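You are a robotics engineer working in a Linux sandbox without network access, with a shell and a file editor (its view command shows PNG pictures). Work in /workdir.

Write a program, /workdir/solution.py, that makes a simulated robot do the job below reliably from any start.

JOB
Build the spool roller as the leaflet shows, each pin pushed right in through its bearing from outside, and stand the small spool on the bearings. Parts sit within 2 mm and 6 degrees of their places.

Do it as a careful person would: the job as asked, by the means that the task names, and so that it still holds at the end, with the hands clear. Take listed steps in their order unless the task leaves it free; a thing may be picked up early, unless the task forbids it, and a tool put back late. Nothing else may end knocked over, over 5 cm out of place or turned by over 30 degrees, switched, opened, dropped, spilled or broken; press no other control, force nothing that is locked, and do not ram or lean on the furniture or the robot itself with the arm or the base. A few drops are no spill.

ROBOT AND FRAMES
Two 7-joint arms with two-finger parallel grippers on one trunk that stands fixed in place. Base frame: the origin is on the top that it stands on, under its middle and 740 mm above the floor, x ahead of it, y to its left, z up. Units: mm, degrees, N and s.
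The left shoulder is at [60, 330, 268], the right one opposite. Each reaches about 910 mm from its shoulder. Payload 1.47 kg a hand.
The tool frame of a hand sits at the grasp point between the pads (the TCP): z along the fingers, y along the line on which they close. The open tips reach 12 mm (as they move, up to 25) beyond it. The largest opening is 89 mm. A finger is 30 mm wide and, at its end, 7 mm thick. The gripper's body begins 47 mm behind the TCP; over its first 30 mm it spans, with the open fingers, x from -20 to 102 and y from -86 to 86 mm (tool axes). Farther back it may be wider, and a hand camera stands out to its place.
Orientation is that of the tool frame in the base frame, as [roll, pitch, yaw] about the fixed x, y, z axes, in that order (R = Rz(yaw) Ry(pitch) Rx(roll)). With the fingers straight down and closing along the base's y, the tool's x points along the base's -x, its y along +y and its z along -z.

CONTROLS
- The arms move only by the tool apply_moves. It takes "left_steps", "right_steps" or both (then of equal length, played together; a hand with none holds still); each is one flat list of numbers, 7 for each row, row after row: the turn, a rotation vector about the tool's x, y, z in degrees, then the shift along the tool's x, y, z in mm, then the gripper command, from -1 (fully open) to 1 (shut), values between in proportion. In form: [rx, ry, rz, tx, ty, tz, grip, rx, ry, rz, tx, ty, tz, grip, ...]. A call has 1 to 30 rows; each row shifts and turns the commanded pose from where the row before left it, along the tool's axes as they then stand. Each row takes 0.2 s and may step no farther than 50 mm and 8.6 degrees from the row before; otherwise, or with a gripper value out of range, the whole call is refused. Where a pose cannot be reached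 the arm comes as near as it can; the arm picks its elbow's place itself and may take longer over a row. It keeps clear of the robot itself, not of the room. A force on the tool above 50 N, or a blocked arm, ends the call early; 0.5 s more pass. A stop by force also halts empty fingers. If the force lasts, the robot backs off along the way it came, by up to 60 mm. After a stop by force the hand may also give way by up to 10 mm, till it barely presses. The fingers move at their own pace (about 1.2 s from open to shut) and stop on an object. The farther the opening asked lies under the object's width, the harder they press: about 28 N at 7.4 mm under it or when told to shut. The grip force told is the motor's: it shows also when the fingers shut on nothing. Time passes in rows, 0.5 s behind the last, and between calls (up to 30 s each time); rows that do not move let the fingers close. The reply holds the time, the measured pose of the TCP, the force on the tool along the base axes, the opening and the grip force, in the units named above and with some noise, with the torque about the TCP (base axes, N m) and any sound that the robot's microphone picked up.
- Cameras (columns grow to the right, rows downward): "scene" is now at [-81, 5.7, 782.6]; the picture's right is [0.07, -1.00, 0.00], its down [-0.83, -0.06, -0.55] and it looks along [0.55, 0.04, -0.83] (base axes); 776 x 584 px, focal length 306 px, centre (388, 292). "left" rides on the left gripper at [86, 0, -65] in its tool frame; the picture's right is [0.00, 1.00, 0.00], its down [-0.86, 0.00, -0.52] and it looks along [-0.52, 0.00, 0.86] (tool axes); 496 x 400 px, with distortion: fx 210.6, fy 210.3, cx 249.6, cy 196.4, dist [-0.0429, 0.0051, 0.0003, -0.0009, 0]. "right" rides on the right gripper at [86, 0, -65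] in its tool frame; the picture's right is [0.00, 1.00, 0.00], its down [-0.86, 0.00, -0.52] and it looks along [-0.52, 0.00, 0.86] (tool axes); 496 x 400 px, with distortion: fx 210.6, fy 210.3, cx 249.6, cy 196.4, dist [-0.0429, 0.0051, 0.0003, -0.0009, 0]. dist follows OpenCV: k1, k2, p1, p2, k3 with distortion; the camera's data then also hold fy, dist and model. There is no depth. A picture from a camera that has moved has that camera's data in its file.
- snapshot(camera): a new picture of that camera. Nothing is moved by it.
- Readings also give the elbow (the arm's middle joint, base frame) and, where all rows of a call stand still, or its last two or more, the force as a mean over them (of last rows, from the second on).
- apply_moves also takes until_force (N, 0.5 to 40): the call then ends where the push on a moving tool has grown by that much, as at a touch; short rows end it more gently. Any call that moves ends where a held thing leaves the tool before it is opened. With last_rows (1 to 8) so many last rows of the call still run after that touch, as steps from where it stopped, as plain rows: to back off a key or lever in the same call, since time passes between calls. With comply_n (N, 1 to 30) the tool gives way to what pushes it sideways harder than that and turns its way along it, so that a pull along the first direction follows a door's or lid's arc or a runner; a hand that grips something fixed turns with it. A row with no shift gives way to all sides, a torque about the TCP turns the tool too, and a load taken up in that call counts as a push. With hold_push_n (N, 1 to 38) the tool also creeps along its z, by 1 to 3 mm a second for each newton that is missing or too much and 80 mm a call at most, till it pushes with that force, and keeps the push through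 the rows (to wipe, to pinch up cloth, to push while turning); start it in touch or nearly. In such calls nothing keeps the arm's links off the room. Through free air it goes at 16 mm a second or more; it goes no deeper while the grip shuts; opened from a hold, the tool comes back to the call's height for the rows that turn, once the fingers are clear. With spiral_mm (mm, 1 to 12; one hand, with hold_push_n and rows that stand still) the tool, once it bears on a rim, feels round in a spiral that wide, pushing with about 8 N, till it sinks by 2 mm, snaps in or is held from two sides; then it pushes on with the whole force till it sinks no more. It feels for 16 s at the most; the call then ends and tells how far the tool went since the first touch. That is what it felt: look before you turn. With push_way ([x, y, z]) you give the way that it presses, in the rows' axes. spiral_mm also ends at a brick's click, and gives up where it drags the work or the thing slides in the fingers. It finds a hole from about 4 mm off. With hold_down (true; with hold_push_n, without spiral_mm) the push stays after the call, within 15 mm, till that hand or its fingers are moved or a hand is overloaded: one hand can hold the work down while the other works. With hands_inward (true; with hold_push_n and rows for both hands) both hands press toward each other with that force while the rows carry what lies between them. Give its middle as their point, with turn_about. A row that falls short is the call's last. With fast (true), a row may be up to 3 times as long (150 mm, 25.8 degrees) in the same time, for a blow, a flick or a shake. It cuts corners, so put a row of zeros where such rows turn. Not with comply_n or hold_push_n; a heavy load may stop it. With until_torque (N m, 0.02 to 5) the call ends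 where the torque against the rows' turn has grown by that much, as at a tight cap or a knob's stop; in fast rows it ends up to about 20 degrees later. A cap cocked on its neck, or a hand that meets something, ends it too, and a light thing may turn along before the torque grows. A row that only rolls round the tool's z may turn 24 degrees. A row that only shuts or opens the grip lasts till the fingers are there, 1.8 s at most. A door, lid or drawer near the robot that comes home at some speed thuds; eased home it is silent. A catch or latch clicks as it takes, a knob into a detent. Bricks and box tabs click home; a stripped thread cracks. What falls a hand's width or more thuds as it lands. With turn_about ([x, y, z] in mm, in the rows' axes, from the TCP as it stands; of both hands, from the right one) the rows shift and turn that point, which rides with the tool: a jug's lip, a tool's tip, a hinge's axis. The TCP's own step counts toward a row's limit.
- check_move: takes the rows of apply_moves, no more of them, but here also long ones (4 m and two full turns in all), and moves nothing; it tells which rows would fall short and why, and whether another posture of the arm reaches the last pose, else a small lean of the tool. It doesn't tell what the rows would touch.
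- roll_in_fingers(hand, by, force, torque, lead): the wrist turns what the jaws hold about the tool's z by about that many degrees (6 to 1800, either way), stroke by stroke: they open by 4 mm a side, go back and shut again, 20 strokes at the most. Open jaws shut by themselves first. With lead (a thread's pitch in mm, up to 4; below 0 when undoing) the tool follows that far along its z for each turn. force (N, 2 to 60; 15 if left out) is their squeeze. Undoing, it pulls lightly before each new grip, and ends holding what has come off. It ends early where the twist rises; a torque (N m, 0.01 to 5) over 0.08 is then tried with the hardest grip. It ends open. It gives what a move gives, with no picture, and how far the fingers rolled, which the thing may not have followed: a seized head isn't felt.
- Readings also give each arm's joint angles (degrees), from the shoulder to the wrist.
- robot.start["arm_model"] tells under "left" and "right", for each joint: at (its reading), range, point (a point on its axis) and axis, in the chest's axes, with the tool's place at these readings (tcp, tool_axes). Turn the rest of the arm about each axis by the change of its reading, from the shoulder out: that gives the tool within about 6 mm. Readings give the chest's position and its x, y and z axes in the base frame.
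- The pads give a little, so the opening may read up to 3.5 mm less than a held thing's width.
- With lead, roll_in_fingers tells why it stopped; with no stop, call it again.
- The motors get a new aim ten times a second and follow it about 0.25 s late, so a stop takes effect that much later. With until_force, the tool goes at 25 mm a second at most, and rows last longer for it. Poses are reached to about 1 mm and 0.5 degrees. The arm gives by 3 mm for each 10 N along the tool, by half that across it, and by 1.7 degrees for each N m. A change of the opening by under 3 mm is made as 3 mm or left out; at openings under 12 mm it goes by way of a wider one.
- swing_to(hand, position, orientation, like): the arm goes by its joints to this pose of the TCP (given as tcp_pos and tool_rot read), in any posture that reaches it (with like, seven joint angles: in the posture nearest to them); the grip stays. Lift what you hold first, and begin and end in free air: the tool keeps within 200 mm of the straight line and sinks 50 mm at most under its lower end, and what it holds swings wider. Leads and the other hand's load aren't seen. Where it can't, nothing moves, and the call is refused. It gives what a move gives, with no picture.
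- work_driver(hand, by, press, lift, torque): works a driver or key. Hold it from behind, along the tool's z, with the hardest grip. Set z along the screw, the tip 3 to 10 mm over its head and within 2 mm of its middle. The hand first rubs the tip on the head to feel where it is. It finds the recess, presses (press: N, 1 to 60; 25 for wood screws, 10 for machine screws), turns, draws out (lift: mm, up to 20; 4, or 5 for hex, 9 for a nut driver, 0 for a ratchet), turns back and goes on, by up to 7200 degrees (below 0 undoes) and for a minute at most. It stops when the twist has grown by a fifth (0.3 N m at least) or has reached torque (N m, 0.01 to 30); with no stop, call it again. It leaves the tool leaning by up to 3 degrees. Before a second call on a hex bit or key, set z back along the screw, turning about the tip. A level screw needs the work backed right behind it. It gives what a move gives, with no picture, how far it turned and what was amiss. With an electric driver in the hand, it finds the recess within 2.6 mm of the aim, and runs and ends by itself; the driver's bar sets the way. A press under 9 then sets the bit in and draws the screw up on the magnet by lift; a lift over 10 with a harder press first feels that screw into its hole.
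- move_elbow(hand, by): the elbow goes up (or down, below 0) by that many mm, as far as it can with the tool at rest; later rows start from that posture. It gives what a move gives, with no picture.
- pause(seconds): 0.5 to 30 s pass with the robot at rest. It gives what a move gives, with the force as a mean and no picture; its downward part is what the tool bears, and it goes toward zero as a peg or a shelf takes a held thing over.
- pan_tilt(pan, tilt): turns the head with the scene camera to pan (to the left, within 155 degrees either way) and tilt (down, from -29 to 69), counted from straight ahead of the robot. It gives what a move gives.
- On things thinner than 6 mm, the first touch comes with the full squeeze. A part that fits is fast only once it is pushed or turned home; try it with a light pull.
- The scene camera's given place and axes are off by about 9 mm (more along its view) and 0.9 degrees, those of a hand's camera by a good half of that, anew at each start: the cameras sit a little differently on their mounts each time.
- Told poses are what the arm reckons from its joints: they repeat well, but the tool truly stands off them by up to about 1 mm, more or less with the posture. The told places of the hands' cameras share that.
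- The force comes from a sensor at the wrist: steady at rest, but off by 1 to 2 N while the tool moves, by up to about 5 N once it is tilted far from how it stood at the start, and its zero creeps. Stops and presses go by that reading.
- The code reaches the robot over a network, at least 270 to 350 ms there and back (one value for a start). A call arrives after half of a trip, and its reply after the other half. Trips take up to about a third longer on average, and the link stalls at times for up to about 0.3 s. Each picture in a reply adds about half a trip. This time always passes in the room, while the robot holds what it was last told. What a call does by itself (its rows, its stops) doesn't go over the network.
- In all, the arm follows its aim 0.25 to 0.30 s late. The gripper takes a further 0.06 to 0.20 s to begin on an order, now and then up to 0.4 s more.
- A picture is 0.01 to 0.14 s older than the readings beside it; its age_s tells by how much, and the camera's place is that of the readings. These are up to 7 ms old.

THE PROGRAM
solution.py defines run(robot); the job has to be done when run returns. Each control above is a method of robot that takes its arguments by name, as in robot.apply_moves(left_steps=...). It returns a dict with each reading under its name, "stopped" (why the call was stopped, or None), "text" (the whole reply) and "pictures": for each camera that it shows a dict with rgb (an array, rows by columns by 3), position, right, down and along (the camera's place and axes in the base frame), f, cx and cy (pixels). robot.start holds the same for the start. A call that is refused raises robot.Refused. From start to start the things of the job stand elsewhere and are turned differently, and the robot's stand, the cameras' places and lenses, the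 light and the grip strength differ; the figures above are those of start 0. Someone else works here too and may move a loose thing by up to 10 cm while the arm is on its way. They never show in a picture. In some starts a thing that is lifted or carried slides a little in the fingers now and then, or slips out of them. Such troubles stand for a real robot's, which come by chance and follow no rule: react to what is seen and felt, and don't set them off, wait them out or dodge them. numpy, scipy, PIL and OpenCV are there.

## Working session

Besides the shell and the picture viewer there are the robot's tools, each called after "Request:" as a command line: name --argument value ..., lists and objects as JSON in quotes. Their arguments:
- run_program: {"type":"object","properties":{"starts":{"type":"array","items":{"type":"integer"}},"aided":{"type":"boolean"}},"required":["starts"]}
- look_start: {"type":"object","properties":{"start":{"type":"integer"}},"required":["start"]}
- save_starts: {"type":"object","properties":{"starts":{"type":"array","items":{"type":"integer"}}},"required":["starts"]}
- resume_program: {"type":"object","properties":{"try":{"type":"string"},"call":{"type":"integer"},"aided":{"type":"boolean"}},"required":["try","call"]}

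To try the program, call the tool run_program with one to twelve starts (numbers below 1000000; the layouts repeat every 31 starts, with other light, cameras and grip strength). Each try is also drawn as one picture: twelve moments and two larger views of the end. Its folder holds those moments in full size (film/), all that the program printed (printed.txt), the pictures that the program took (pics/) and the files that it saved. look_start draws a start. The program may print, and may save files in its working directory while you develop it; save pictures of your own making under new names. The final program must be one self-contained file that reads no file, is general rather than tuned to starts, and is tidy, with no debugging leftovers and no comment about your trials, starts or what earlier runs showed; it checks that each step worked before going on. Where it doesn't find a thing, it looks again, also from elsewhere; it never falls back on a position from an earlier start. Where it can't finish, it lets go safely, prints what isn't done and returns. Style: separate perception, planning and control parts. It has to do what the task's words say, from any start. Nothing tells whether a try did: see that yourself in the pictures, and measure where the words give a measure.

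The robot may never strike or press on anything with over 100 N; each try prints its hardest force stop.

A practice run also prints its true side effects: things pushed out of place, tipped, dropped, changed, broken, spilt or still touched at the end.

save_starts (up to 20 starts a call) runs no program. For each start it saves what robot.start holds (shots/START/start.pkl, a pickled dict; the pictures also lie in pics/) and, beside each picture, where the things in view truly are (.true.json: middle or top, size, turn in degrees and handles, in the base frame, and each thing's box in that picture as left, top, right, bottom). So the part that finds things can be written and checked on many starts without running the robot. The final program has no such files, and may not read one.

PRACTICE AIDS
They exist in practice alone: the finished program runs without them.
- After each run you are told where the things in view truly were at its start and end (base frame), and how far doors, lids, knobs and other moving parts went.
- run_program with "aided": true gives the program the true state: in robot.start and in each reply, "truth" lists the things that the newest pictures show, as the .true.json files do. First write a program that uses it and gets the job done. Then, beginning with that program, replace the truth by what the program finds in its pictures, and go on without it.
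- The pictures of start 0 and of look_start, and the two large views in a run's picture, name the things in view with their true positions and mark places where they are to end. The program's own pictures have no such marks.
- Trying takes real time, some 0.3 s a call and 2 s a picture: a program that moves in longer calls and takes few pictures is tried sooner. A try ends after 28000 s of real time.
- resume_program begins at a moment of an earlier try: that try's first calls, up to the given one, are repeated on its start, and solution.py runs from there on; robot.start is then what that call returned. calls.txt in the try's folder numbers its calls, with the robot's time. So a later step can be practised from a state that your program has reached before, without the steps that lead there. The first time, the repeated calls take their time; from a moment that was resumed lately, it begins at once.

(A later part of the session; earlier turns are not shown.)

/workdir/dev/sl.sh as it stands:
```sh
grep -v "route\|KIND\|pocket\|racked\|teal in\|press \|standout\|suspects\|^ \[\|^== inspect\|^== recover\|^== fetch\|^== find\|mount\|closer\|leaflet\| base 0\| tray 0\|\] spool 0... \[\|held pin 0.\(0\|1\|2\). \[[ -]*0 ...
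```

Request:
run_program --starts '[1,2,3,4,5,6,7,8,9,10,12,13]' --aided true

```text
start 1: the program ran to its end; ended at 1007 s after 536 calls; force stops 0; side effects: none; picture: runs/044_start1/film.png
truly, at the start (base frame, mm): roller base middle [468.0, 77.0, 22.0], turned 19.0 degrees; skate bearing middle [139.0, -165.0, 21.0], turned 45.0 degrees; axle pin middle [206.0, -233.0, 11.0], turned 45.0 degrees; skate bearing middle [178.0, -126.0, 21.0], turned 45.0 degrees; axle pin middle [245.0, -193.0, 11.0], turned 45.0 degrees; skate bearing middle [218.0, -86.0, 21.0], turned 45.0 degrees; axle pin middle [278.0, -146.0, 11.0], turned 45.0 degrees; skate bearing middle [257.0, -47.0, 21.0], turned 45.0 degrees; axle pin middle [317.0, -107.0, 11.0], turned 45.0 degrees; small spool middle [632.0, 303.0, 76.0], turned 53.0 degrees; leaflet middle [234.0, 261.0, 133.0], turned 43.0 degrees; roller parts tray middle [233.0, -141.0, 9.0], turned 45.0 degrees
truly, at the end (base frame, mm): roller base middle [471.0, 82.0, 22.0], turned 2.0 degrees; skate bearing middle [511.0, 63.0, 26.0], turned -178.0 degrees; axle pin middle [432.0, 52.0, 26.0], turned 2.0 degrees; skate bearing middle [432.0, 60.0, 26.0], turned 2.0 degrees; axle pin middle [512.0, 55.0, 26.0], turned 2.0 degrees; small spool middle [471.0, 82.0, 96.0], turned 2.0 degrees; small spool tray middle [632.0, 303.0, 8.0], turned 53.0 degrees; leaflet middle [234.0, 261.0, 133.0], turned 43.0 degrees
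[call 124] Setback injected drop low BEARING [509.  58.  83.]
[call 124] Setback: the left hand has lost what it held.
[call 179]    heard 179 heard: thud
[call 180] Setback injected drop mid PIN [ 350. -101.  157.]
[call 180] Setback: the right hand has lost what it held.
[call 217] Setback: the fingers met something on their way to the pin.
[call 382] Setback injected drop lift PIN [ 191. -217.  100.]
[call 382] Setback: the left hand has lost what it held.

start 2: the program ran to its end; ended at 4407 s after 2446 calls; force stops 3, the hardest at 54 N; side effects: chair was pushed out of place; picture: runs/044_start2/film.png
truly, at the start (base frame, mm): roller base middle [499.0, 46.0, 22.0], turned 98.0 degrees; skate bearing middle [424.0, -319.0, 21.0], turned 100.0 degrees; axle pin middle [517.0, -302.0, 11.0], turned 100.0 degrees; skate bearing middle [414.0, -264.0, 21.0], turned 100.0 degrees; axle pin middle [507.0, -247.0, 11.0], turned 100.0 degrees; skate bearing middle [404.0, -209.0, 21.0], turned 100.0 degrees; axle pin middle [487.0, -194.0, 11.0], turned 100.0 degrees; skate bearing middle [394.0, -154.0, 21.0], turned 100.0 degrees; axle pin middle [477.0, -138.0, 11.0], turned 100.0 degrees; small spool middle [452.0, 358.0, 76.0], turned 89.0 degrees; roller parts tray middle [458.0, -227.0, 9.0], turned 100.0 degrees; leaflet middle [203.0, 36.0, 133.0], turned 95.0 degrees; small spool tray middle [452.0, 358.0, 8.0], turned 89.0 degrees
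truly, at the end (base frame, mm): roller base middle [499.0, 21.0, 22.0], turned 180.0 degrees; skate bearing middle [539.0, 20.0, 20.0], turned 82.0 degrees; axle pin middle [517.0, -302.0, 11.0], turned 100.0 degrees; skate bearing middle [539.0, 0.0, 25.0], turned 180.0 degrees; axle pin middle [507.0, -247.0, 11.0], turned 100.0 degrees; skate bearing middle [459.0, 42.0, 25.0], turned 0.0 degrees; axle pin middle [487.0, -194.0, 11.0], turned 100.0 degrees; skate bearing middle [459.0, 0.0, 25.0], turned 0.0 degrees; axle pin middle [477.0, -138.0, 11.0], turned 100.0 degrees; small spool middle [444.0, 358.0, 75.0], turned 92.0 degrees; small spool tray middle [446.0, 358.0, 8.0], turned 92.0 degrees; roller parts tray middle [458.0, -227.0, 9.0], turned 100.0 degrees
truly, parts that move: office chair seat turns from 0 (shut) to 90 (open) degrees: 0 at the start, 0 to 62 on the way, 62 at the end
[call 145]    heard 145 heard: thud
[call 146] Setback injected drop mid BEARING [ 531. -148.  162.]
[call 146] Setback: the right hand has lost what it held.
[call 191] Setback injected drop above BEARING [539.  63.  92.]
[call 191] Setback: the right hand has lost what it held.
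[call 296] Setback: the fingers have no room at the bearing.
[call 841]    stop 841 stopped in row 2 (left hand): the force on the tool passed its limit at 54 N (the readings are from after the stop); the commanded
[call 841] Setback: the left hand did not get there: stopped in row 2 (left hand): the force on the tool passed its limit at 54 N (the readin
[call 843]    stop 843 stopped (left hand): the force on the tool passed its limit at 50 N (the readings are from after the stop); the commanded pose is 
[call 843] Setback: the left arm did not swing through: stopped (left hand): the force on the tool passed its limit at 50 N (the readings are
[call 1353] Setback: a bearing is not found.
[call 1898]    stop 1898 stopped (left hand): the force on the tool passed its limit at 50 N (the readings are from after the stop); the commanded pose is 
[call 1898] Setback: the left arm did not swing through: stopped (left hand): the force on the tool passed its limit at 50 N (the readings are
[call 2441] Not done: a bearing is lost. 1 bearings, 4 pins and the spool are not in place.

start 3: the program ran to its end; ended at 1453 s after 796 calls; force stops 0; side effects: none; picture: runs/044_start3/film.png
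truly, at the start (base frame, mm): roller base middle [446.0, 80.0, 22.0], turned 87.0 degrees; skate bearing middle [398.0, -295.0, 21.0], turned 88.0 degrees; axle pin middle [493.0, -298.0, 11.0], turned 88.0 degrees; skate bearing middle [400.0, -239.0, 21.0], turned 88.0 degrees; axle pin middle [495.0, -243.0, 11.0], turned 88.0 degrees; skate bearing middle [403.0, -183.0, 21.0], turned 88.0 degrees; axle pin middle [488.0, -186.0, 11.0], turned 88.0 degrees; skate bearing middle [405.0, -127.0, 21.0], turned 88.0 degrees; axle pin middle [490.0, -130.0, 11.0], turned 88.0 degrees; small spool middle [483.0, 303.0, 76.0], turned 120.0 degrees; leaflet middle [217.0, 31.0, 133.0], turned 91.0 degrees; small spool tray middle [483.0, 303.0, 8.0], turned 120.0 degrees; roller parts tray middle [451.0, -213.0, 9.0], turned 88.0 degrees
truly, at the end (base frame, mm): roller base middle [443.0, 22.0, 22.0], turned 15.0 degrees; skate bearing middle [476.0, 52.0, 26.0], turned 15.0 degrees; axle pin middle [489.0, 5.0, 26.0], turned -165.0 degrees; skate bearing middle [487.0, 13.0, 25.0], turned -165.0 degrees; axle pin middle [411.0, -15.0, 26.0], turned 15.0 degrees; skate bearing middle [399.0, 33.0, 26.0], turned -166.0 degrees; axle pin middle [397.0, 40.0, 26.0], turned -165.0 degrees; skate bearing middle [409.0, -8.0, 26.0], turned 15.0 degrees; axle pin middle [474.0, 60.0, 26.0], turned -165.0 degrees; small spool middle [443.0, 22.0, 96.0], turned 15.0 degrees; small spool tray middle [482.0, 304.0, 8.0], turned 120.0 degrees; roller parts tray middle [452.0, -213.0, 9.0], turned 87.0 degrees
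[call 87] Setback injected drop mid BEARING [414. -13. 147.]
[call 87] Setback: the right hand has lost what it held.
[call 161] Setback: the fingers met something on their way to the bearing.
[call 207] Setback injected drop low BEARING [397.  59.  72.]
[call 207] Setback: the right hand has lost what it held.
[call 249] Setback: the fingers shut to 0 mm on the bearing.
[call 386]    heard 386 heard: thud
[call 387] Setback injected drop mid BEARING [ 481. -135.  162.]
[call 387] Setback: the right hand has lost what it held.

start 4: the program ran to its end; ended at 1257 s after 673 calls; force stops 1, the hardest at 50 N; side effects: none; picture: runs/044_start4/film.png
truly, at the start (base frame, mm): roller base middle [494.0, 28.0, 22.0], turned 119.0 degrees; skate bearing middle [401.0, -303.0, 21.0], turned 93.0 degrees; axle pin middle [496.0, -299.0, 11.0], turned 93.0 degrees; skate bearing middle [399.0, -248.0, 21.0], turned 93.0 degrees; axle pin middle [493.0, -243.0, 11.0], turned 93.0 degrees; skate bearing middle [396.0, -192.0, 21.0], turned 93.0 degrees; axle pin middle [481.0, -187.0, 11.0], turned 93.0 degrees; skate bearing middle [393.0, -136.0, 21.0], turned 93.0 degrees; axle pin middle [478.0, -131.0, 11.0], turned 93.0 degrees; small spool middle [500.0, 346.0, 76.0], turned 64.0 degrees; leaflet middle [189.0, 26.0, 133.0], turned 83.0 degrees; roller parts tray middle [447.0, -217.0, 9.0], turned 93.0 degrees
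truly, at the end (base frame, mm): roller base middle [490.0, -127.0, 22.0], turned 177.0 degrees; skate bearing middle [531.0, -109.0, 26.0], turned 177.0 degrees; axle pin middle [449.0, -155.0, 26.0], turned 177.0 degrees; skate bearing middle [529.0, -151.0, 26.0], turned 177.0 degrees; axle pin middle [529.0, -159.0, 26.0], turned 177.0 degrees; skate bearing middle [452.0, -105.0, 26.0], turned -3.0 degrees; axle pin middle [452.0, -97.0, 26.0], turned 177.0 degrees; skate bearing middle [449.0, -147.0, 26.0], turned -3.0 degrees; axle pin middle [532.0, -101.0, 26.0], turned 177.0 degrees; small spool middle [501.0, 346.0, 75.0], turned 64.0 degrees; roller parts tray middle [449.0, -299.0, 9.0], turned 87.0 degrees; small spool tray middle [502.0, 345.0, 8.0], turned 64.0 degrees; leaflet middle [189.0, 26.0, 133.0], turned 83.0 degrees
[call 113] Setback injected drop lift BEARING [ 398. -248.  102.]
[call 113] Setback: the right hand has lost what it held.
[call 157] Setback injected drop above BEARING [ 620. -105.   85.]
[call 157] Setback: the right hand has lost what it held.
[call 199]    stop 199 stopped in row 3 (right hand): the held thing left the tool; the commanded pose is now the measured one
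[call 199]    heard 199 heard: thud
[call 199] Setback: the right hand did not get there: stopped in row 3 (right hand): the held thing left the tool; the commanded pose is now 
[call 237]    stop 237 stopped in row 5 (right hand): the arm was blocked (forearm on something outside); the commanded pose is now the measured one
[call 237] Setback: the right hand did not get there: stopped in row 5 (right hand): the arm was blocked (forearm on something outside); the 
[call 279] Setback injected drop lift BEARING [618. -61.  84.]
[call 279] Setback: the right hand has lost what it held.
[call 319]    stop 319 stopped in row 5 (right hand): the arm was blocked (hand on something outside); the commanded pose is now the measured one
[call 319] Setback: the right hand did not get there: stopped in row 5 (right hand): the arm was blocked (hand on something outside); the com
[call 555]    stop 555 stopped in row 3 (left hand): the force on the tool passed its limit at 50 N (the readings are from after the stop); the commanded
[call 629] Setback: the spool met something above the roller.
[call 635] Setback: the base is not where it was.
[call 643] Setback: the spool met something above the roller.
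[call 649] Setback: the base is not where it was.
[call 657] Setback: the spool met something above the roller.
[call 663] Setback: the base is not where it was.
[call 664] Not done: the spool does not come to stand on the bearings. 0 bearings, 0 pins and the spool are not in place.

start 5: the program ran to its end; ended at 1293 s after 723 calls; force stops 1, the hardest at 50 N; side effects: none; picture: runs/044_start5/film.png
truly, at the start (base frame, mm): roller base middle [472.0, -70.0, 22.0], turned 87.0 degrees; skate bearing middle [400.0, -406.0, 21.0], turned 90.0 degrees; axle pin middle [495.0, -405.0, 11.0], turned 90.0 degrees; skate bearing middle [399.0, -350.0, 21.0], turned 90.0 degrees; axle pin middle [494.0, -349.0, 11.0], turned 90.0 degrees; skate bearing middle [399.0, -294.0, 21.0], turned 90.0 degrees; axle pin middle [484.0, -294.0, 11.0], turned 90.0 degrees; skate bearing middle [398.0, -238.0, 21.0], turned 90.0 degrees; axle pin middle [483.0, -238.0, 11.0], turned 90.0 degrees; small spool middle [474.0, 215.0, 76.0], turned 54.0 degrees; roller parts tray middle [449.0, -322.0, 9.0], turned 90.0 degrees; leaflet middle [181.0, -31.0, 133.0], turned 90.0 degrees; small spool tray middle [474.0, 215.0, 8.0], turned 54.0 degrees
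truly, at the end (base frame, mm): roller base middle [443.0, -93.0, 22.0], turned 177.0 degrees; axle pin middle [484.0, -67.0, 26.0], turned -3.0 degrees; skate bearing middle [404.0, -69.0, 26.0], turned 177.0 degrees; axle pin middle [404.0, -62.0, 26.0], turned -3.0 degrees; skate bearing middle [482.0, -115.0, 26.0], turned 177.0 degrees; axle pin middle [402.0, -120.0, 26.0], turned -3.0 degrees; skate bearing middle [484.0, -74.0, 26.0], turned 177.0 degrees; axle pin middle [482.0, -123.0, 26.0], turned -3.0 degrees; small spool middle [443.0, -93.0, 96.0], turned -3.0 degrees; small spool tray middle [473.0, 215.0, 8.0], turned 54.0 degrees; roller parts tray middle [449.0, -322.0, 9.0], turned 90.0 degrees
[call 36] Setback: the base is not where it was.
[call 143] Setback injected drop mid BEARING [ 440. -235.  131.]
[call 143] Setback: the right hand has lost what it held.
[call 225]    heard 225 heard: thud
[call 226] Setback injected drop mid BEARING [ 461. -179.  146.]
[call 226] Setback: the right hand has lost what it held.
[call 499] Setback injected drop lift PIN [ 505. -294.  101.]
[call 499] Setback: the right hand has lost what it held.
[call 692]    stop 692 stopped in row 1 (right hand): the force on the tool passed its limit at 50 N (the readings are from after the stop); the commande

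start 6: the program ran to its end; ended at 1004 s after 574 calls; force stops 1, the hardest at 50 N; side effects: none; picture: runs/044_start6/film.png
truly, at the start (base frame, mm): roller base middle [443.0, 53.0, 22.0], turned 61.0 degrees; skate bearing middle [147.0, -137.0, 21.0], turned 46.0 degrees; axle pin middle [215.0, -203.0, 11.0], turned 46.0 degrees; skate bearing middle [186.0, -97.0, 21.0], turned 46.0 degrees; axle pin middle [254.0, -163.0, 11.0], turned 46.0 degrees; skate bearing middle [225.0, -57.0, 21.0], turned 46.0 degrees; axle pin middle [286.0, -116.0, 11.0], turned 46.0 degrees; skate bearing middle [264.0, -16.0, 21.0], turned 46.0 degrees; axle pin middle [325.0, -75.0, 11.0], turned 46.0 degrees; small spool middle [638.0, 256.0, 76.0], turned 59.0 degrees; small spool tray middle [638.0, 256.0, 8.0], turned 59.0 degrees; leaflet middle [233.0, 262.0, 133.0], turned 46.0 degrees; roller parts tray middle [242.0, -111.0, 9.0], turned 46.0 degrees
truly, at the end (base frame, mm): roller base middle [443.0, 41.0, 22.0], turned 16.0 degrees; skate bearing middle [476.0, 71.0, 26.0], turned -164.0 degrees; axle pin middle [474.0, 79.0, 26.0], turned 16.0 degrees; skate bearing middle [487.0, 32.0, 26.0], turned -164.0 degrees; axle pin middle [397.0, 57.0, 26.0], turned 16.0 degrees; skate bearing middle [399.0, 50.0, 26.0], turned 16.0 degrees; axle pin middle [413.0, 1.0, 26.0], turned 16.0 degrees; skate bearing middle [411.0, 9.0, 26.0], turned 16.0 degrees; axle pin middle [490.0, 25.0, 26.0], turned 16.0 degrees; small spool middle [443.0, 40.0, 96.0], turned 17.0 degrees; small spool tray middle [637.0, 255.0, 8.0], turned 59.0 degrees; leaflet middle [233.0, 262.0, 133.0], turned 46.0 degrees
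[call 59] Setback injected drop lift BEARING [263. -18. 102.]
[call 59] Setback: the right hand has lost what it held.
[call 81] Setback injected drop lift BEARING [263. -17. 103.]
[call 81] Setback: the right hand has lost what it held.
[call 123]    heard 123 heard: thud
[call 124] Setback injected drop mid BEARING [392. -56. 134.]
[call 124] Setback: the right hand has lost what it held.
[call 279] Setback: the pin is not where it was.
[call 540]    stop 540 stopped in row 3 (left hand): the force on the tool passed its limit at 50 N (the readings are from after the stop); the commanded

start 7: the program ran to its end; ended at 736 s after 416 calls; force stops 1, the hardest at 50 N; side effects: none; picture: runs/044_start7/film.png
truly, at the start (base frame, mm): roller base middle [466.0, 51.0, 22.0], turned 88.0 degrees; skate bearing middle [396.0, -304.0, 21.0], turned 88.0 degrees; axle pin middle [491.0, -306.0, 11.0], turned 88.0 degrees; skate bearing middle [397.0, -248.0, 21.0], turned 88.0 degrees; axle pin middle [492.0, -250.0, 11.0], turned 88.0 degrees; skate bearing middle [399.0, -192.0, 21.0], turned 88.0 degrees; axle pin middle [484.0, -194.0, 11.0], turned 88.0 degrees; skate bearing middle [401.0, -136.0, 21.0], turned 88.0 degrees; axle pin middle [486.0, -138.0, 11.0], turned 88.0 degrees; small spool middle [491.0, 305.0, 76.0], turned 100.0 degrees; leaflet middle [209.0, 50.0, 133.0], turned 89.0 degrees; roller parts tray middle [448.0, -221.0, 9.0], turned 88.0 degrees; small spool tray middle [491.0, 305.0, 8.0], turned 100.0 degrees
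truly, at the end (base frame, mm): roller base middle [436.0, 25.0, 22.0], turned 15.0 degrees; skate bearing middle [469.0, 55.0, 26.0], turned -165.0 degrees; axle pin middle [405.0, -13.0, 26.0], turned -165.0 degrees; skate bearing middle [480.0, 16.0, 25.0], turned -165.0 degrees; axle pin middle [482.0, 8.0, 26.0], turned -165.0 degrees; skate bearing middle [392.0, 35.0, 26.0], turned 15.0 degrees; axle pin middle [390.0, 42.0, 26.0], turned -165.0 degrees; skate bearing middle [403.0, -5.0, 26.0], turned 15.0 degrees; axle pin middle [467.0, 63.0, 26.0], turned -165.0 degrees; small spool middle [436.0, 25.0, 96.0], turned 15.0 degrees; small spool tray middle [492.0, 306.0, 8.0], turned 100.0 degrees; roller parts tray middle [448.0, -221.0, 9.0], turned 88.0 degrees; leaflet middle [209.0, 50.0, 133.0], turned 89.0 degrees
[call 116] Setback injected drop above BEARING [480.  16. 103.]
[call 116] Setback: the right hand has lost what it held.
[call 139] Setback injected drop low BEARING [470.  57.  84.]
[call 139] Setback: the right hand has lost what it held.
[call 164]    heard 164 heard: thud
[call 165] Setback injected drop mid PIN [ 449. -187.  128.]
[call 165] Setback: the right hand has lost what it held.
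[call 336]    stop 336 stopped in row 3 (right hand): the force on the tool passed its limit at 50 N (the readings are from after the stop); the commande

start 8: the program ran to its end; ended at 938 s after 522 calls; force stops 0; side effects: none; picture: runs/044_start8/film.png
truly, at the start (base frame, mm): roller base middle [472.0, 69.0, 22.0], turned 111.0 degrees; skate bearing middle [391.0, -278.0, 21.0], turned 85.0 degrees; axle pin middle [486.0, -286.0, 11.0], turned 85.0 degrees; skate bearing middle [396.0, -222.0, 21.0], turned 85.0 degrees; axle pin middle [490.0, -230.0, 11.0], turned 85.0 degrees; skate bearing middle [400.0, -166.0, 21.0], turned 85.0 degrees; axle pin middle [485.0, -173.0, 11.0], turned 85.0 degrees; skate bearing middle [405.0, -110.0, 21.0], turned 85.0 degrees; axle pin middle [490.0, -117.0, 11.0], turned 85.0 degrees; small spool middle [503.0, 298.0, 76.0], turned 61.0 degrees; leaflet middle [196.0, 25.0, 133.0], turned 91.0 degrees; roller parts tray middle [448.0, -198.0, 9.0], turned 85.0 degrees; small spool tray middle [503.0, 298.0, 8.0], turned 61.0 degrees
truly, at the end (base frame, mm): roller base middle [482.0, 58.0, 22.0], turned 135.0 degrees; skate bearing middle [525.0, 44.0, 25.0], turned 136.0 degrees; axle pin middle [434.0, 66.0, 26.0], turned 135.0 degrees; skate bearing middle [497.0, 15.0, 26.0], turned 136.0 degrees; axle pin middle [491.0, 10.0, 26.0], turned 136.0 degrees; skate bearing middle [469.0, 101.0, 25.0], turned -45.0 degrees; axle pin middle [474.0, 106.0, 26.0], turned 136.0 degrees; skate bearing middle [439.0, 71.0, 26.0], turned -44.0 degrees; axle pin middle [531.0, 50.0, 26.0], turned 135.0 degrees; small spool middle [482.0, 57.0, 96.0], turned -44.0 degrees; small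 spool tray middle [502.0, 299.0, 8.0], turned 62.0 degrees; roller parts tray middle [448.0, -198.0, 9.0], turned 85.0 degrees
[call 102] Setback injected drop above BEARING [459.  89. 103.]
[call 102] Setback: the right hand has lost what it held.
[call 154] Setback injected drop low BEARING [516.  33.  84.]
[call 154] Setback: the right hand has lost what it held.
[call 231] Setback injected drop lift BEARING [620. -50.  83.]
[call 231] Setback: the right hand has lost what it held.

start 9: the program ran to its end; ended at 958 s after 541 calls; force stops 0; side effects: none; picture: runs/044_start9/film.png
truly, at the start (base frame, mm): roller base middle [411.0, 70.0, 22.0], turned 68.0 degrees; skate bearing middle [144.0, -151.0, 21.0], turned 38.0 degrees; axle pin middle [203.0, -226.0, 11.0], turned 38.0 degrees; skate bearing middle [188.0, -117.0, 21.0], turned 38.0 degrees; axle pin middle [247.0, -192.0, 11.0], turned 38.0 degrees; skate bearing middle [232.0, -82.0, 21.0], turned 38.0 degrees; axle pin middle [284.0, -149.0, 11.0], turned 38.0 degrees; skate bearing middle [276.0, -48.0, 21.0], turned 38.0 degrees; axle pin middle [329.0, -115.0, 11.0], turned 38.0 degrees; small spool middle [661.0, 231.0, 76.0], turned 35.0 degrees; leaflet middle [274.0, 238.0, 133.0], turned 78.0 degrees; roller parts tray middle [241.0, -139.0, 9.0], turned 38.0 degrees; small spool tray middle [661.0, 231.0, 8.0], turned 35.0 degrees
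truly, at the end (base frame, mm): roller base middle [473.0, 54.0, 22.0], turned -1.0 degrees; skate bearing middle [513.0, 74.0, 26.0], turned 179.0 degrees; axle pin middle [433.0, 83.0, 26.0], turned -1.0 degrees; skate bearing middle [512.0, 33.0, 25.0], turned 179.0 degrees; axle pin middle [513.0, 82.0, 26.0], turned -1.0 degrees; axle pin middle [432.0, 26.0, 26.0], turned -1.0 degrees; skate bearing middle [432.0, 34.0, 26.0], turned -1.0 degrees; axle pin middle [512.0, 25.0, 26.0], turned 179.0 degrees; small spool middle [473.0, 55.0, 96.0], turned -1.0 degrees; leaflet middle [274.0, 238.0, 133.0], turned 78.0 degrees; small spool tray middle [662.0, 230.0, 8.0], turned 35.0 degrees
[call 188] Setback injected drop above PIN [430. -37.  96.]
[call 188] Setback: the right hand has lost what it held.
[call 285] Setback injected drop lift PIN [ 341. -131.  101.]
[call 285] Setback: the right hand has lost what it held.
[call 326] Setback injected drop lift PIN [346. -32.  92.]
[call 326] Setback: the right hand has lost what it held.

start 10: the program ran to its end; ended at 997 s after 546 calls; force stops 0; side effects: none; picture: runs/044_start10/film.png
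truly, at the start (base frame, mm): roller base middle [454.0, 76.0, 22.0], turned 75.0 degrees; skate bearing middle [156.0, -134.0, 21.0], turned 50.0 degrees; axle pin middle [228.0, -196.0, 11.0], turned 50.0 degrees; skate bearing middle [192.0, -92.0, 21.0], turned 50.0 degrees; axle pin middle [265.0, -153.0, 11.0], turned 50.0 degrees; skate bearing middle [229.0, -49.0, 21.0], turned 50.0 degrees; axle pin middle [293.0, -104.0, 11.0], turned 50.0 degrees; skate bearing middle [265.0, -6.0, 21.0], turned 50.0 degrees; axle pin middle [330.0, -62.0, 11.0], turned 50.0 degrees; small spool middle [607.0, 245.0, 76.0], turned 31.0 degrees; leaflet middle [254.0, 271.0, 133.0], turned 48.0 degrees; roller parts tray middle [249.0, -103.0, 9.0], turned 50.0 degrees; small spool tray middle [607.0, 245.0, 8.0], turned 31.0 degrees
truly, at the end (base frame, mm): roller base middle [420.0, 73.0, 22.0], turned 0.0 degrees; skate bearing middle [460.0, 94.0, 26.0], turned -179.0 degrees; axle pin middle [380.0, 101.0, 26.0], turned 0.0 degrees; skate bearing middle [460.0, 52.0, 25.0], turned -180.0 degrees; axle pin middle [380.0, 44.0, 26.0], turned -180.0 degrees; skate bearing middle [380.0, 93.0, 26.0], turned 1.0 degrees; axle pin middle [460.0, 44.0, 26.0], turned 0.0 degrees; skate bearing middle [380.0, 52.0, 26.0], turned 0.0 degrees; axle pin middle [460.0, 101.0, 26.0], turned -180.0 degrees; small spool middle [420.0, 72.0, 96.0], turned 1.0 degrees; small spool tray middle [607.0, 245.0, 8.0], turned 31.0 degrees; leaflet middle [254.0, 271.0, 133.0], turned 48.0 degrees
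[call 178] Setback injected drop above PIN [384. -33.  95.]
[call 178] Setback: the right hand has lost what it held.
[call 224] Setback injected drop low PIN [384. -32.  76.]
[call 224] Setback: the right hand has lost what it held.
[call 268]    heard 268 heard: thud
[call 269] Setback injected drop mid PIN [492. -47. 132.]
[call 269] Setback: the right hand has lost what it held.

start 12: the program ran to its end; ended at 1178 s after 666 calls; force stops 0; side effects: none; picture: runs/044_start12/film.png
truly, at the start (base frame, mm): roller base middle [434.0, 93.0, 22.0], turned 81.0 degrees; skate bearing middle [143.0, -138.0, 21.0], turned 43.0 degrees; axle pin middle [208.0, -207.0, 11.0], turned 43.0 degrees; skate bearing middle [184.0, -100.0, 21.0], turned 43.0 degrees; axle pin middle [248.0, -169.0, 11.0], turned 43.0 degrees; skate bearing middle [225.0, -61.0, 21.0], turned 43.0 degrees; axle pin middle [283.0, -124.0, 11.0], turned 43.0 degrees; skate bearing middle [265.0, -23.0, 21.0], turned 43.0 degrees; axle pin middle [323.0, -85.0, 11.0], turned 43.0 degrees; small spool middle [640.0, 264.0, 76.0], turned 28.0 degrees; leaflet middle [236.0, 255.0, 133.0], turned 51.0 degrees; small spool tray middle [640.0, 264.0, 8.0], turned 28.0 degrees; roller parts tray middle [238.0, -117.0, 9.0], turned 43.0 degrees
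truly, at the end (base frame, mm): roller base middle [432.0, 69.0, 22.0], turned 2.0 degrees; skate bearing middle [471.0, 91.0, 26.0], turned -178.0 degrees; axle pin middle [391.0, 96.0, 26.0], turned 2.0 degrees; skate bearing middle [473.0, 49.0, 26.0], turned 2.0 degrees; axle pin middle [393.0, 39.0, 26.0], turned -178.0 degrees; skate bearing middle [391.0, 89.0, 26.0], turned 2.0 degrees; axle pin middle [473.0, 42.0, 26.0], turned 2.0 degrees; skate bearing middle [393.0, 47.0, 26.0], turned 2.0 degrees; axle pin middle [471.0, 99.0, 26.0], turned -178.0 degrees; small spool middle [432.0, 68.0, 96.0], turned 2.0 degrees; small spool tray middle [641.0, 264.0, 8.0], turned 28.0 degrees; leaflet middle [236.0, 255.0, 133.0], turned 51.0 degrees
[call 82] Setback: the right hand has lost what it held.
[call 102]    stop 102 stopped in row 5 (right hand): the held thing left the tool; the commanded pose is now the measured one
[call 102] Setback: the right hand did not get there: stopped in row 5 (right hand): the held thing left the tool; the commanded pose is now 
[call 151]    stop 151 stopped in row 5 (right hand): the held thing left the tool; the commanded pose is now the measured one
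[call 151] Setback: the right hand did not get there: stopped in row 5 (right hand): the held thing left the tool; the commanded pose is now 
[call 173]    stop 173 stopped (right hand): the held thing left the tool; the commanded pose is now the measured one
[call 173]    heard 173 heard: thud
[call 173] Setback: the right arm did not swing through: stopped (right hand): the held thing left the tool; the commanded pose is now the me
[call 274]    stop 274 stopped in row 6 (right hand): the held thing left the tool; the commanded pose is now the measured one
[call 274] Setback: the right hand did not get there: stopped in row 6 (right hand): the held thing left the tool; the commanded pose is now 
[call 319] Setback injected drop above PIN [394. -13.  98.]
[call 319] Setback: the right hand has lost what it held.
[call 365] Setback injected drop low PIN [394. -13.  76.]
[call 365] Setback: the right hand has lost what it held.
[call 410] Setback injected drop mid PIN [460. -48. 111.]
[call 410] Setback: the right hand has lost what it held.

start 13: the program ran to its end; ended at 768 s after 444 calls; force stops 0; side effects: none; picture: runs/044_start13/film.png
truly, at the start (base frame, mm): roller base middle [518.0, -43.0, 22.0], turned 69.0 degrees; skate bearing middle [404.0, -386.0, 21.0], turned 77.0 degrees; axle pin middle [496.0, -407.0, 11.0], turned 77.0 degrees; skate bearing middle [416.0, -331.0, 21.0], turned 77.0 degrees; axle pin middle [509.0, -352.0, 11.0], turned 77.0 degrees; skate bearing middle [428.0, -277.0, 21.0], turned 77.0 degrees; axle pin middle [511.0, -295.0, 11.0], turned 77.0 degrees; skate bearing middle [440.0, -222.0, 21.0], turned 77.0 degrees; axle pin middle [523.0, -241.0, 11.0], turned 77.0 degrees; small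 spool middle [451.0, 266.0, 76.0], turned 119.0 degrees; leaflet middle [202.0, -45.0, 133.0], turned 94.0 degrees; roller parts tray middle [471.0, -315.0, 9.0], turned 77.0 degrees; small spool tray middle [451.0, 266.0, 8.0], turned 119.0 degrees
truly, at the end (base frame, mm): roller base middle [515.0, -65.0, 22.0], turned -176.0 degrees; axle pin middle [553.0, -34.0, 26.0], turned 4.0 degrees; skate bearing middle [474.0, -47.0, 26.0], turned 4.0 degrees; axle pin middle [473.0, -39.0, 26.0], turned 4.0 degrees; skate bearing middle [556.0, -83.0, 25.0], turned -176.0 degrees; axle pin middle [477.0, -97.0, 26.0], turned -176.0 degrees; skate bearing middle [554.0, -42.0, 26.0], turned -176.0 degrees; axle pin middle [557.0, -91.0, 26.0], turned 4.0 degrees; small spool middle [515.0, -65.0, 96.0], turned -176.0 degrees; roller parts tray middle [471.0, -315.0, 9.0], turned 77.0 degrees; small spool tray middle [449.0, 267.0, 8.0], turned 119.0 degrees
[call 62] Setback injected drop above BEARING [477. -64. 102.]
[call 62] Setback: the right hand has lost what it held.
[call 113] Setback injected drop above BEARING [559. -63. 103.]
[call 113] Setback: the right hand has lost what it held.
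[call 287] Setback injected drop above PIN [ 478. -136.   96.]
[call 287] Setback: the right hand has lost what it held.
```

```bash
cd /workdir; sh dev/sl.sh 044_start4 | sed -n 1,140p
```

```text
== survey [] t 0.0 call 0
 [p7] work pose -inf 29.94 [494.25 28. 0. 0. 0. 0. ]
== move_base [[60.653238306227365]] t 46.7 call 22
 [p8] grasp [-0.17 0.02 -0.2 -0.12 -0.06 -0.08] 62.10 [-0.4 -0.6 2.2]
== fit_bearing [(-1, -1)] t 80.1 call 41
 [p11] bearing 0.62 [0.14 0.01 0. 0. 0. 0.41]
 [p11] grasp [ 0.15 0.31 -0.3 0.1 -0.1 0.04] 7.10 [0.2 0.6 0.1]
 [p13] bearing in 0.00 [-0.59 0.46 6.23 -0.19 0.03 -0.09]
== fit_bearing [(-1, 1)] t 126.2 call 70
 [p16] bearing 0.79 [ 0.55 -0.19 0. 0. 0. -0.51]
 [p16] grasp [-0.4 0.5 -0.2 0. 0.3 -0.3] 7.10 [0.4 0.5 0.2]
 [p18] bearing in 0.00 [-0.44 0.46 6.44 0.35 -0.3 -0.33]
== fit_bearing [(1, -1)] t 173.1 call 99
 [p21] bearing 0.75 [ 0.54 0.3 0. 0. 0. -1.09]
 [p21] grasp [-0.29 -0.29 0.6 -0. 0. -0.11] 7.10 [0. 0.1 0.2]
Setback injected drop lift BEARING [ 398. -248. 102.]
Setback: the right hand has lost what it held.
== fit_bearing [(1, -1)] t 214.9 call 121
 [p28] stray 1.00 0.81
 measured [ 433.4 -245. 7.5 93. -90. ] truth [([434.0, -245.0, 8.0], 80.0, 0)]
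 [p28] holds 824 52.00 right [ -0. -21.2 0. -87.75 -23.51 -23.51] 22.00 False 0.00 30.00
 [p29] grasp [ 0.31 0.38 -0.4 0. 0. -0.08] 21.90 [-0.2 0.6 1. ]
== put_down [] t 274.0 call 152
Setback injected drop above BEARING [ 620. -105. 85.]
Setback: the right hand has lost what it held.
== fit_bearing [(1, -1)] t 301.9 call 167
 [p36] stray 1.00 0.83
 measured [ 620.7 -104.5 3.5 0. 90. ] truth [([621.0, -105.0, 4.0], 81.0, 0)]
 [p36] holds 1110 64.47 right [ -0. 20.41 15.17 115.23 115.23 -22.4 ] 22.00 True 3 30.00
 [p37] grasp [-0.08 0.43 0.09 0.29 0.1 -0.07] 21.90 [0.2 0.8 0.2]
 stop 199 stopped in row 3 (right hand): the held thing left the tool; the commanded pose is now the measured one
 heard 199 heard: thud
Setback: the right hand did not get there: stopped in row 3 (right hand): the held thing left the tool; the commanded pose is now the measured one.
== fit_bearing [(1, -1)] t 387.1 call 208
 [p44] stray 1.00 0.80
 measured [623.3 -45.3 3.5 0. 90. ] truth [([623.0, -45.0, 4.0], -116.0, 180)]
 [p44] holds 1220 64.47 right [ -0. 20.41 15.17 115.23 115.23 -22.4 ] 22.00 True 3 30.00
 stop 237 stopped in row 5 (right hand): the arm was blocked (forearm on something outside); the commanded pose is now the measured one
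Setback: the right hand did not get there: stopped in row 5 (right hand): the arm was blocked (forearm on something outside); the commanded pose is no
== fit_bearing [(1, -1)] t 463.2 call 246
 [p52] stray 1.00 0.79
 measured [623.3 -45.5 3.5 0. 90. ] truth [([623.0, -45.0, 4.0], -116.0, 180)]
 [p52] holds 1216 64.47 right [ -0. 20.41 15.17 115.23 115.23 -22.4 ] 22.00 True 3 30.00
 [p53] grasp [-0.25 -0.46 -0.06 -0.01 0.1 -0.07] 21.90 [-0.2 1.1 0.5]
Setback injected drop lift BEARING [618. -61. 84.]
Setback: the right hand has lost what it held.
== fit_bearing [(1, -1)] t 550.4 call 290
 [p60] stray 1.00 0.75
 measured [643.6 -47.6 3.5 0. 90. ] truth [([644.0, -48.0, 4.0], -112.0, 180)]
 [p60] holds 1186 64.47 right [ -0. 20.41 15.17 115.23 115.23 -22.4 ] 22.00 True 3 30.00
 stop 319 stopped in row 5 (right hand): the arm was blocked (hand on something outside); the commanded pose is now the measured one
Setback: the right hand did not get there: stopped in row 5 (right hand): the arm was blocked (hand on something outside); the commanded pose is now t
== fit_bearing [(1, -1)] t 628.2 call 329
 [p68] stray 1.00 0.79
 measured [643.8 -47.5 3.5 0. 90. ] truth [([644.0, -48.0, 4.0], -112.0, 180)]
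 [p68] holds 1186 64.47 right [ -0. 20.41 15.17 115.23 115.23 -22.4 ] 22.00 True 3 30.00
 [p69] grasp [-0.62 -0.53 0.11 0.01 0.1 0.04] 21.60 [0.2 0.8 0.4]
 [p71] bearing in 0.00 [ 0.21 0.4 17.52 0.23 -0.15 0.08]
 [p72] bearing in 0.80 [-0.24 1.28 15.99 0.16 -0.14 0.07]
== fit_bearing [(1, 1)] t 728.1 call 385
 [p75] bearing 0.77 [ 0.4 0.51 0. 0. 0. -1.33]
 [p75] grasp [ 0.02 0.31 -0.2 0.1 -0.3 -0.01] 6.80 [0.1 0.9 0.4]
 [p77] bearing in 0.00 [-0.3 -0.22 5.93 0.19 0.1 0.07]
 [p80] grasp [-0.21 0.63 0.3 0.2 -0. -0.03] 14.80 [-0.1 0.7 0. ]
== fit_pin [(-1, -1)] t 800.2 call 426
 [p82] pin in 0 0 11.69 [10.15 1.22 0.68 -0.02 -0.08 -0.1 ] [ 0.29 0.2 -1.5 ]
 [p85] grasp [ 0.42 -0.09 0. -0.1 0.2 0.03] 14.80 [ 0.1 0.7 -0.3]
== fit_pin [(1, -1)] t 885.6 call 473
 [p87] held pin 0.74 [ 0. 0. 0.5 0. 24.5 0. ] -9.45
 [p87] pin in 0 0 14.80 [12.56 -1. -6.18 0.15 0.3 0.11] [ 0.8 0.7 -0.2]
 [p90] grasp [-0.05 0.2 0.6 -0. 0.1 0.04] 14.80 [ 0. -0.1 0.1]
== fit_pin [(-1, 1)] t 980.5 call 525
 [p92] pin in 0 0 11.46 [11.28 -0.03 0.33 -0.04 0.08 -0.51] [ 0.3 -0.1 -0.1]
 stop 555 stopped in row 3 (left hand): the force on the tool passed its limit at 50 N (the readings are from after the stop); the commanded pose is n
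 [p95] grasp [-0.33 0.14 0. -0. 0.1 0.14] 14.80 [-0.1 0. 0.6]
== fit_pin [(1, 1)] t 1067.1 call 574
 [p97] pin in 0 0 11.73 [11.44 0.83 0.35 -0.13 0.22 -0.32] [0.2 0. 0.5]
== stand_spool [] t 1130.0 call 610
 [p100] grasp [ 0.4 0.13 -0.08 -0.31 -0. 0.12] 46.10 [-0.5 -0.6 0.4]
 [p101] spool fit True 0.33 [-0.96 -0.03 -3.38 0.92 0. 0.07]
Setback: the spool met something above the roller.
== stand_spool [] t 1172.9 call 630
Setback: the base is not where it was.
== stand_spool [] t 1182.3 call 636
 [p103] spool fit True 0.32 [-1.06 0.29 -4.52 1.06 0. 0.04]
Setback: the spool met something above the roller.
== stand_spool [] t 1198.5 call 644
Setback: the base is not where it was.
== stand_spool [] t 1209.5 call 650
 [p105] spool fit True 0.33 [-0.95 0.28 -4.04 0.94 -0. 0.07]
Setback: the spool met something above the roller.
== stand_spool [] t 1225.4 call 658
Setback: the base is not where it was.
== stand_spool [] t 1236.5 call 664
Not done: the spool does not come to stand on the bearings. 0 bearings, 0 pins and the spool are not in place.
== put_down [] t 1239.4 call 665
```

View /workdir/runs/044_start4/film.png

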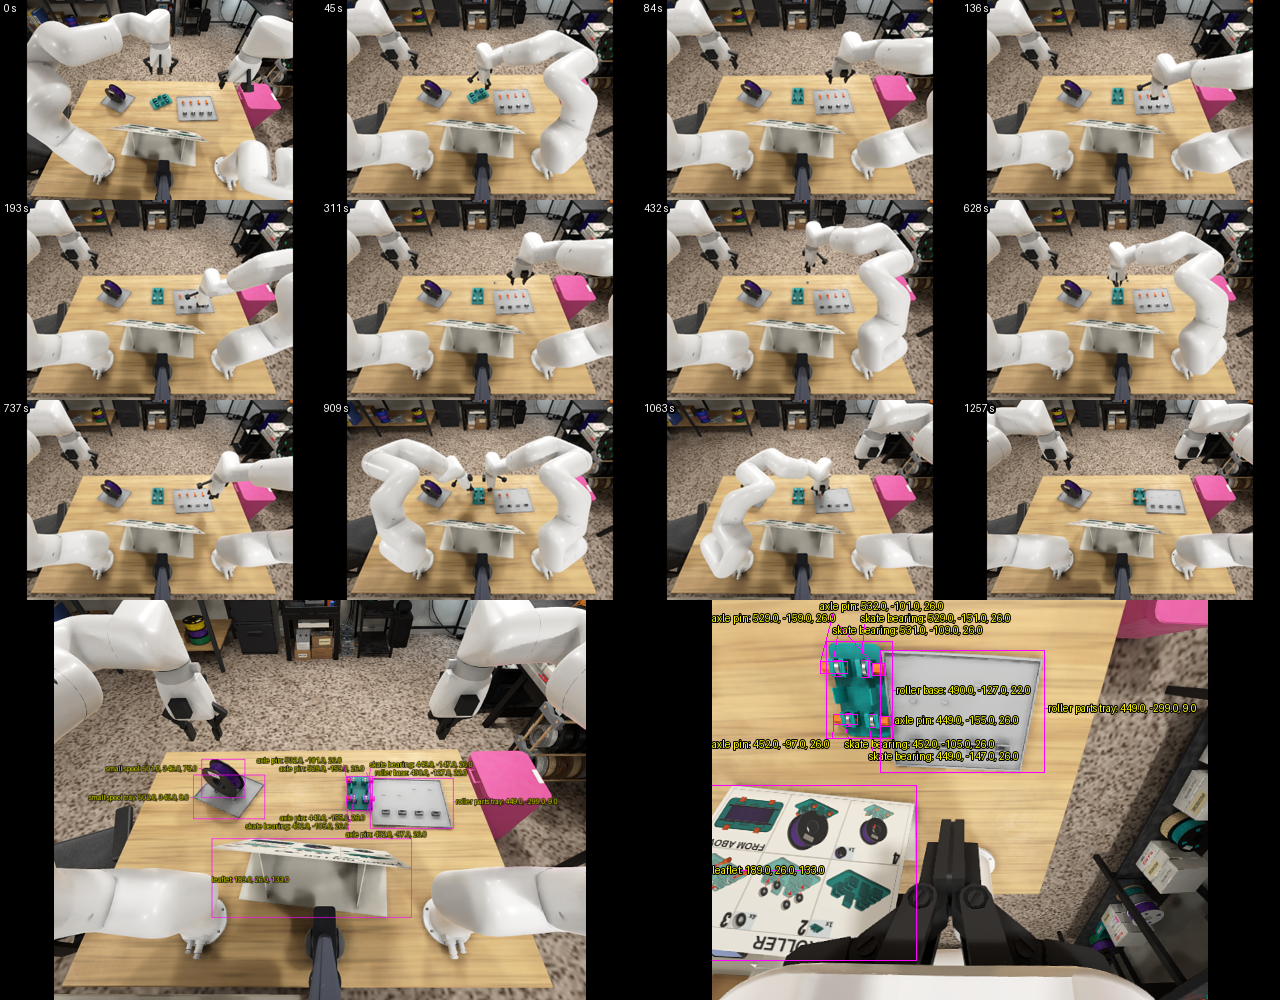

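```bash
cd /workdir; cat dev/v3.py | head -30; grep -n "stand_spool" -A14 runs/044_start4/log.txt | sed -n 1,50p | cut -c1-200; sed -n 608,640p runs/044_start4/calls.txt | cut -c1-200; python dev/v3.py 3 044_start4:100 044_start4:101 044_start4:102 044_start4:103 044_start4:104 044_start4:105
```

```text
exec(open('/workdir/dev/view.py').read())
ims=[]
for a in sys.argv[2:]:
    r,n=a.split(':')[:2]; d=pickle.load(open(f'/workdir/runs/{r}/p{int(n):03d}.pkl','rb'))
    im=d['data']['rgb'][...,::-1]
    if a.count(':')>1:
        x0,y0,x1,y1=map(int,a.split(':')[2].split(','));im=im[y0:y1,x0:x1]
    s=760/im.shape[1]*2/int(sys.argv[1])
    ims.append(cv2.resize(im,None,fx=s,fy=s,interpolation=cv2.INTER_CUBIC))
mont(ims,int(sys.argv[1]))
625:== stand_spool [] t 1130.0 call 610
626-== fetch_spool [] t 1130.0 call 610
627-   [p98] route right [ 440. -300.  340.  180.    0.    0.] [  4.54 -18.9   -0.   117.68  -0.    81.22   4.53] [0 0]
628-   [p98] route left [491.69 340.35 222.5  153.49  94.03   0.  ] [ -1.34  -6.71  -0.06 125.34  -0.01  61.38  61.59] [0 0]
629-   [p99] SPOOL_KIND 0.83 0.90 [500.54 346.65  75.06  -0.05   0.    64.08]
630-   [p99] route left [500.52 346.68 222.06 152.55  95.46  -0.  ] [ -2.15  -5.    -0.06 123.59   0.04  61.39  61.85] [0 0]
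631-   [p100] SPOOL_KIND 0.81 0.91 [500.47 346.47  74.92  -0.08  -0.05  64.12]
632-   [p100] grasp [ 0.4   0.13 -0.08 -0.31 -0.    0.12] 46.10 [-0.5 -0.6  0.4]
633-   [p100] route left [ 496.34  132.77  188.36 -179.89    2.61   -0.16] [ 24.07   4.04   0.29 118.99  -0.17  56.91  22.8 ] [40 40]
634-   [p101] BASE_KIND 0.84 0.94 [495.18  32.94   0.19  -0.04  -0.28  -1.82]
635-   [p101] spool fit True 0.33 [-0.96 -0.03 -3.38  0.92  0.    0.07]
636-Setback: the spool met something above the roller.
637-== recover [] t 1170.0 call 629
638:== stand_spool [] t 1172.9 call 630
639-   [p101] route left [497.44 133.02 188.57 179.94  -2.87   0.44] [ 24.04   4.04   0.22 119.    -0.11  56.68  22.5 ] [40 40]
640-   [p102] BASE_KIND 0.84 0.93 [493.84 -20.4    0.42   0.05  -0.33  -2.01]
641-Setback: the base is not where it was.
642-== recover [] t 1178.5 call 635
643:== stand_spool [] t 1182.3 call 636
644-   [p102] route left [ 496.27   79.38  188.96 -179.92    3.15   -0.51] [ 29.7    8.27   0.25 113.63  -0.28  57.84  28.1 ] [40 40]
645-   [p103] BASE_KIND 0.86 0.94 [493.37 -20.52   0.27   0.09  -0.33  -1.99]
646-   [p103] spool fit True 0.32 [-1.06  0.29 -4.52  1.06  0.    0.04]
647-Setback: the spool met something above the roller.
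648-== recover [] t 1195.6 call 643
649:== stand_spool [] t 1198.5 call 644
650-   [p103] route left [ 495.74   79.13  188.87 -179.88    3.13   -0.52] [ 29.74   8.22   0.29 113.71  -0.33  57.83  28.21] [40 40]
651-   [p104] BASE_KIND 0.80 0.92 [492.35 -73.97   0.18   0.04  -0.29  -1.72]
652-Setback: the base is not where it was.
653-== recover [] t 1205.7 call 649
654:== stand_spool [] t 1209.5 call 650
655-   [p104] route left [ 494.39   25.88  188.68 -179.94    2.7    -0.46] [ 34.89  13.28   0.18 107.07  -0.27  59.44  33.49] [40 40]
656-   [p105] BASE_KIND 0.84 0.92 [492.22 -73.84   0.61   0.16  -0.2   -1.63]
657-   [p105] spool fit True 0.33 [-0.95  0.28 -4.04  0.94 -0.    0.07]
658-Setback: the spool met something above the roller.
659-== recover [] t 1222.6 call 657
660:== stand_spool [] t 1225.4 call 658
661-   [p105] route left [ 494.4    25.59  189.33 -179.82    2.56   -0.31] [ 34.9   13.38   0.22 106.79  -0.34  59.76  33.66] [40 40]
662-   [p106] BASE_KIND 0.81 0.93 [ 490.98 -127.55    0.63    0.05   -0.27   -2.97]
663-Setback: the base is not where it was.
664-== recover [] t 1232.5 call 663
665:== stand_spool [] t 1236.5 call 664
666-Not done: the spool does not come to stand on the bearings. 0 bearings, 0 pins and the spool are not in place.
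667-== recover [] t 1236.5 call 664
668-== put_down [] t 1239.4 call 665
669-   [p106] route left [500.7  346.8  182.   152.36  95.21   0.33] [ -2.39  -2.6    0.1  127.95   0.24  54.29  61.57] [40 40]
670-   [p106] route left [440. 300. 340. 180.   0.   0.] [  4.51 -18.91  -0.03 117.68  -0.01  81.23   4.5 ] [0 0]
671-== recover [] t 1253.6 call 672
608 1130.0 s pause
609 1130.4 s snapshot
610 1133.3 s swing_to
611 1135.6 s swing_to
612 1138.2 s apply_moves
613 1139.5 s pause
614 1139.9 s snapshot
615 1142.2 s swing_to
616 1143.5 s pause
617 1143.9 s snapshot
618 1147.6 s apply_moves
619 1150.9 s apply_moves
620 1153.5 s apply_moves
621 1156.4 s apply_moves
622 1157.8 s apply_moves
623 1159.7 s swing_to
624 1160.9 s apply_moves
625 1162.3 s pause
626 1162.7 s snapshot
627 1168.3 s apply_moves
628 1170.0 s apply_moves
629 1172.9 s pause
630 1174.3 s apply_moves
631 1175.8 s swing_to
632 1177.1 s apply_moves
633 1178.5 s pause
634 1178.9 s snapshot
635 1182.3 s pause
636 1183.8 s apply_moves
637 1185.2 s swing_to
638 1186.6 s apply_moves
639 1187.9 s pause
640 1188.3 s snapshot
```

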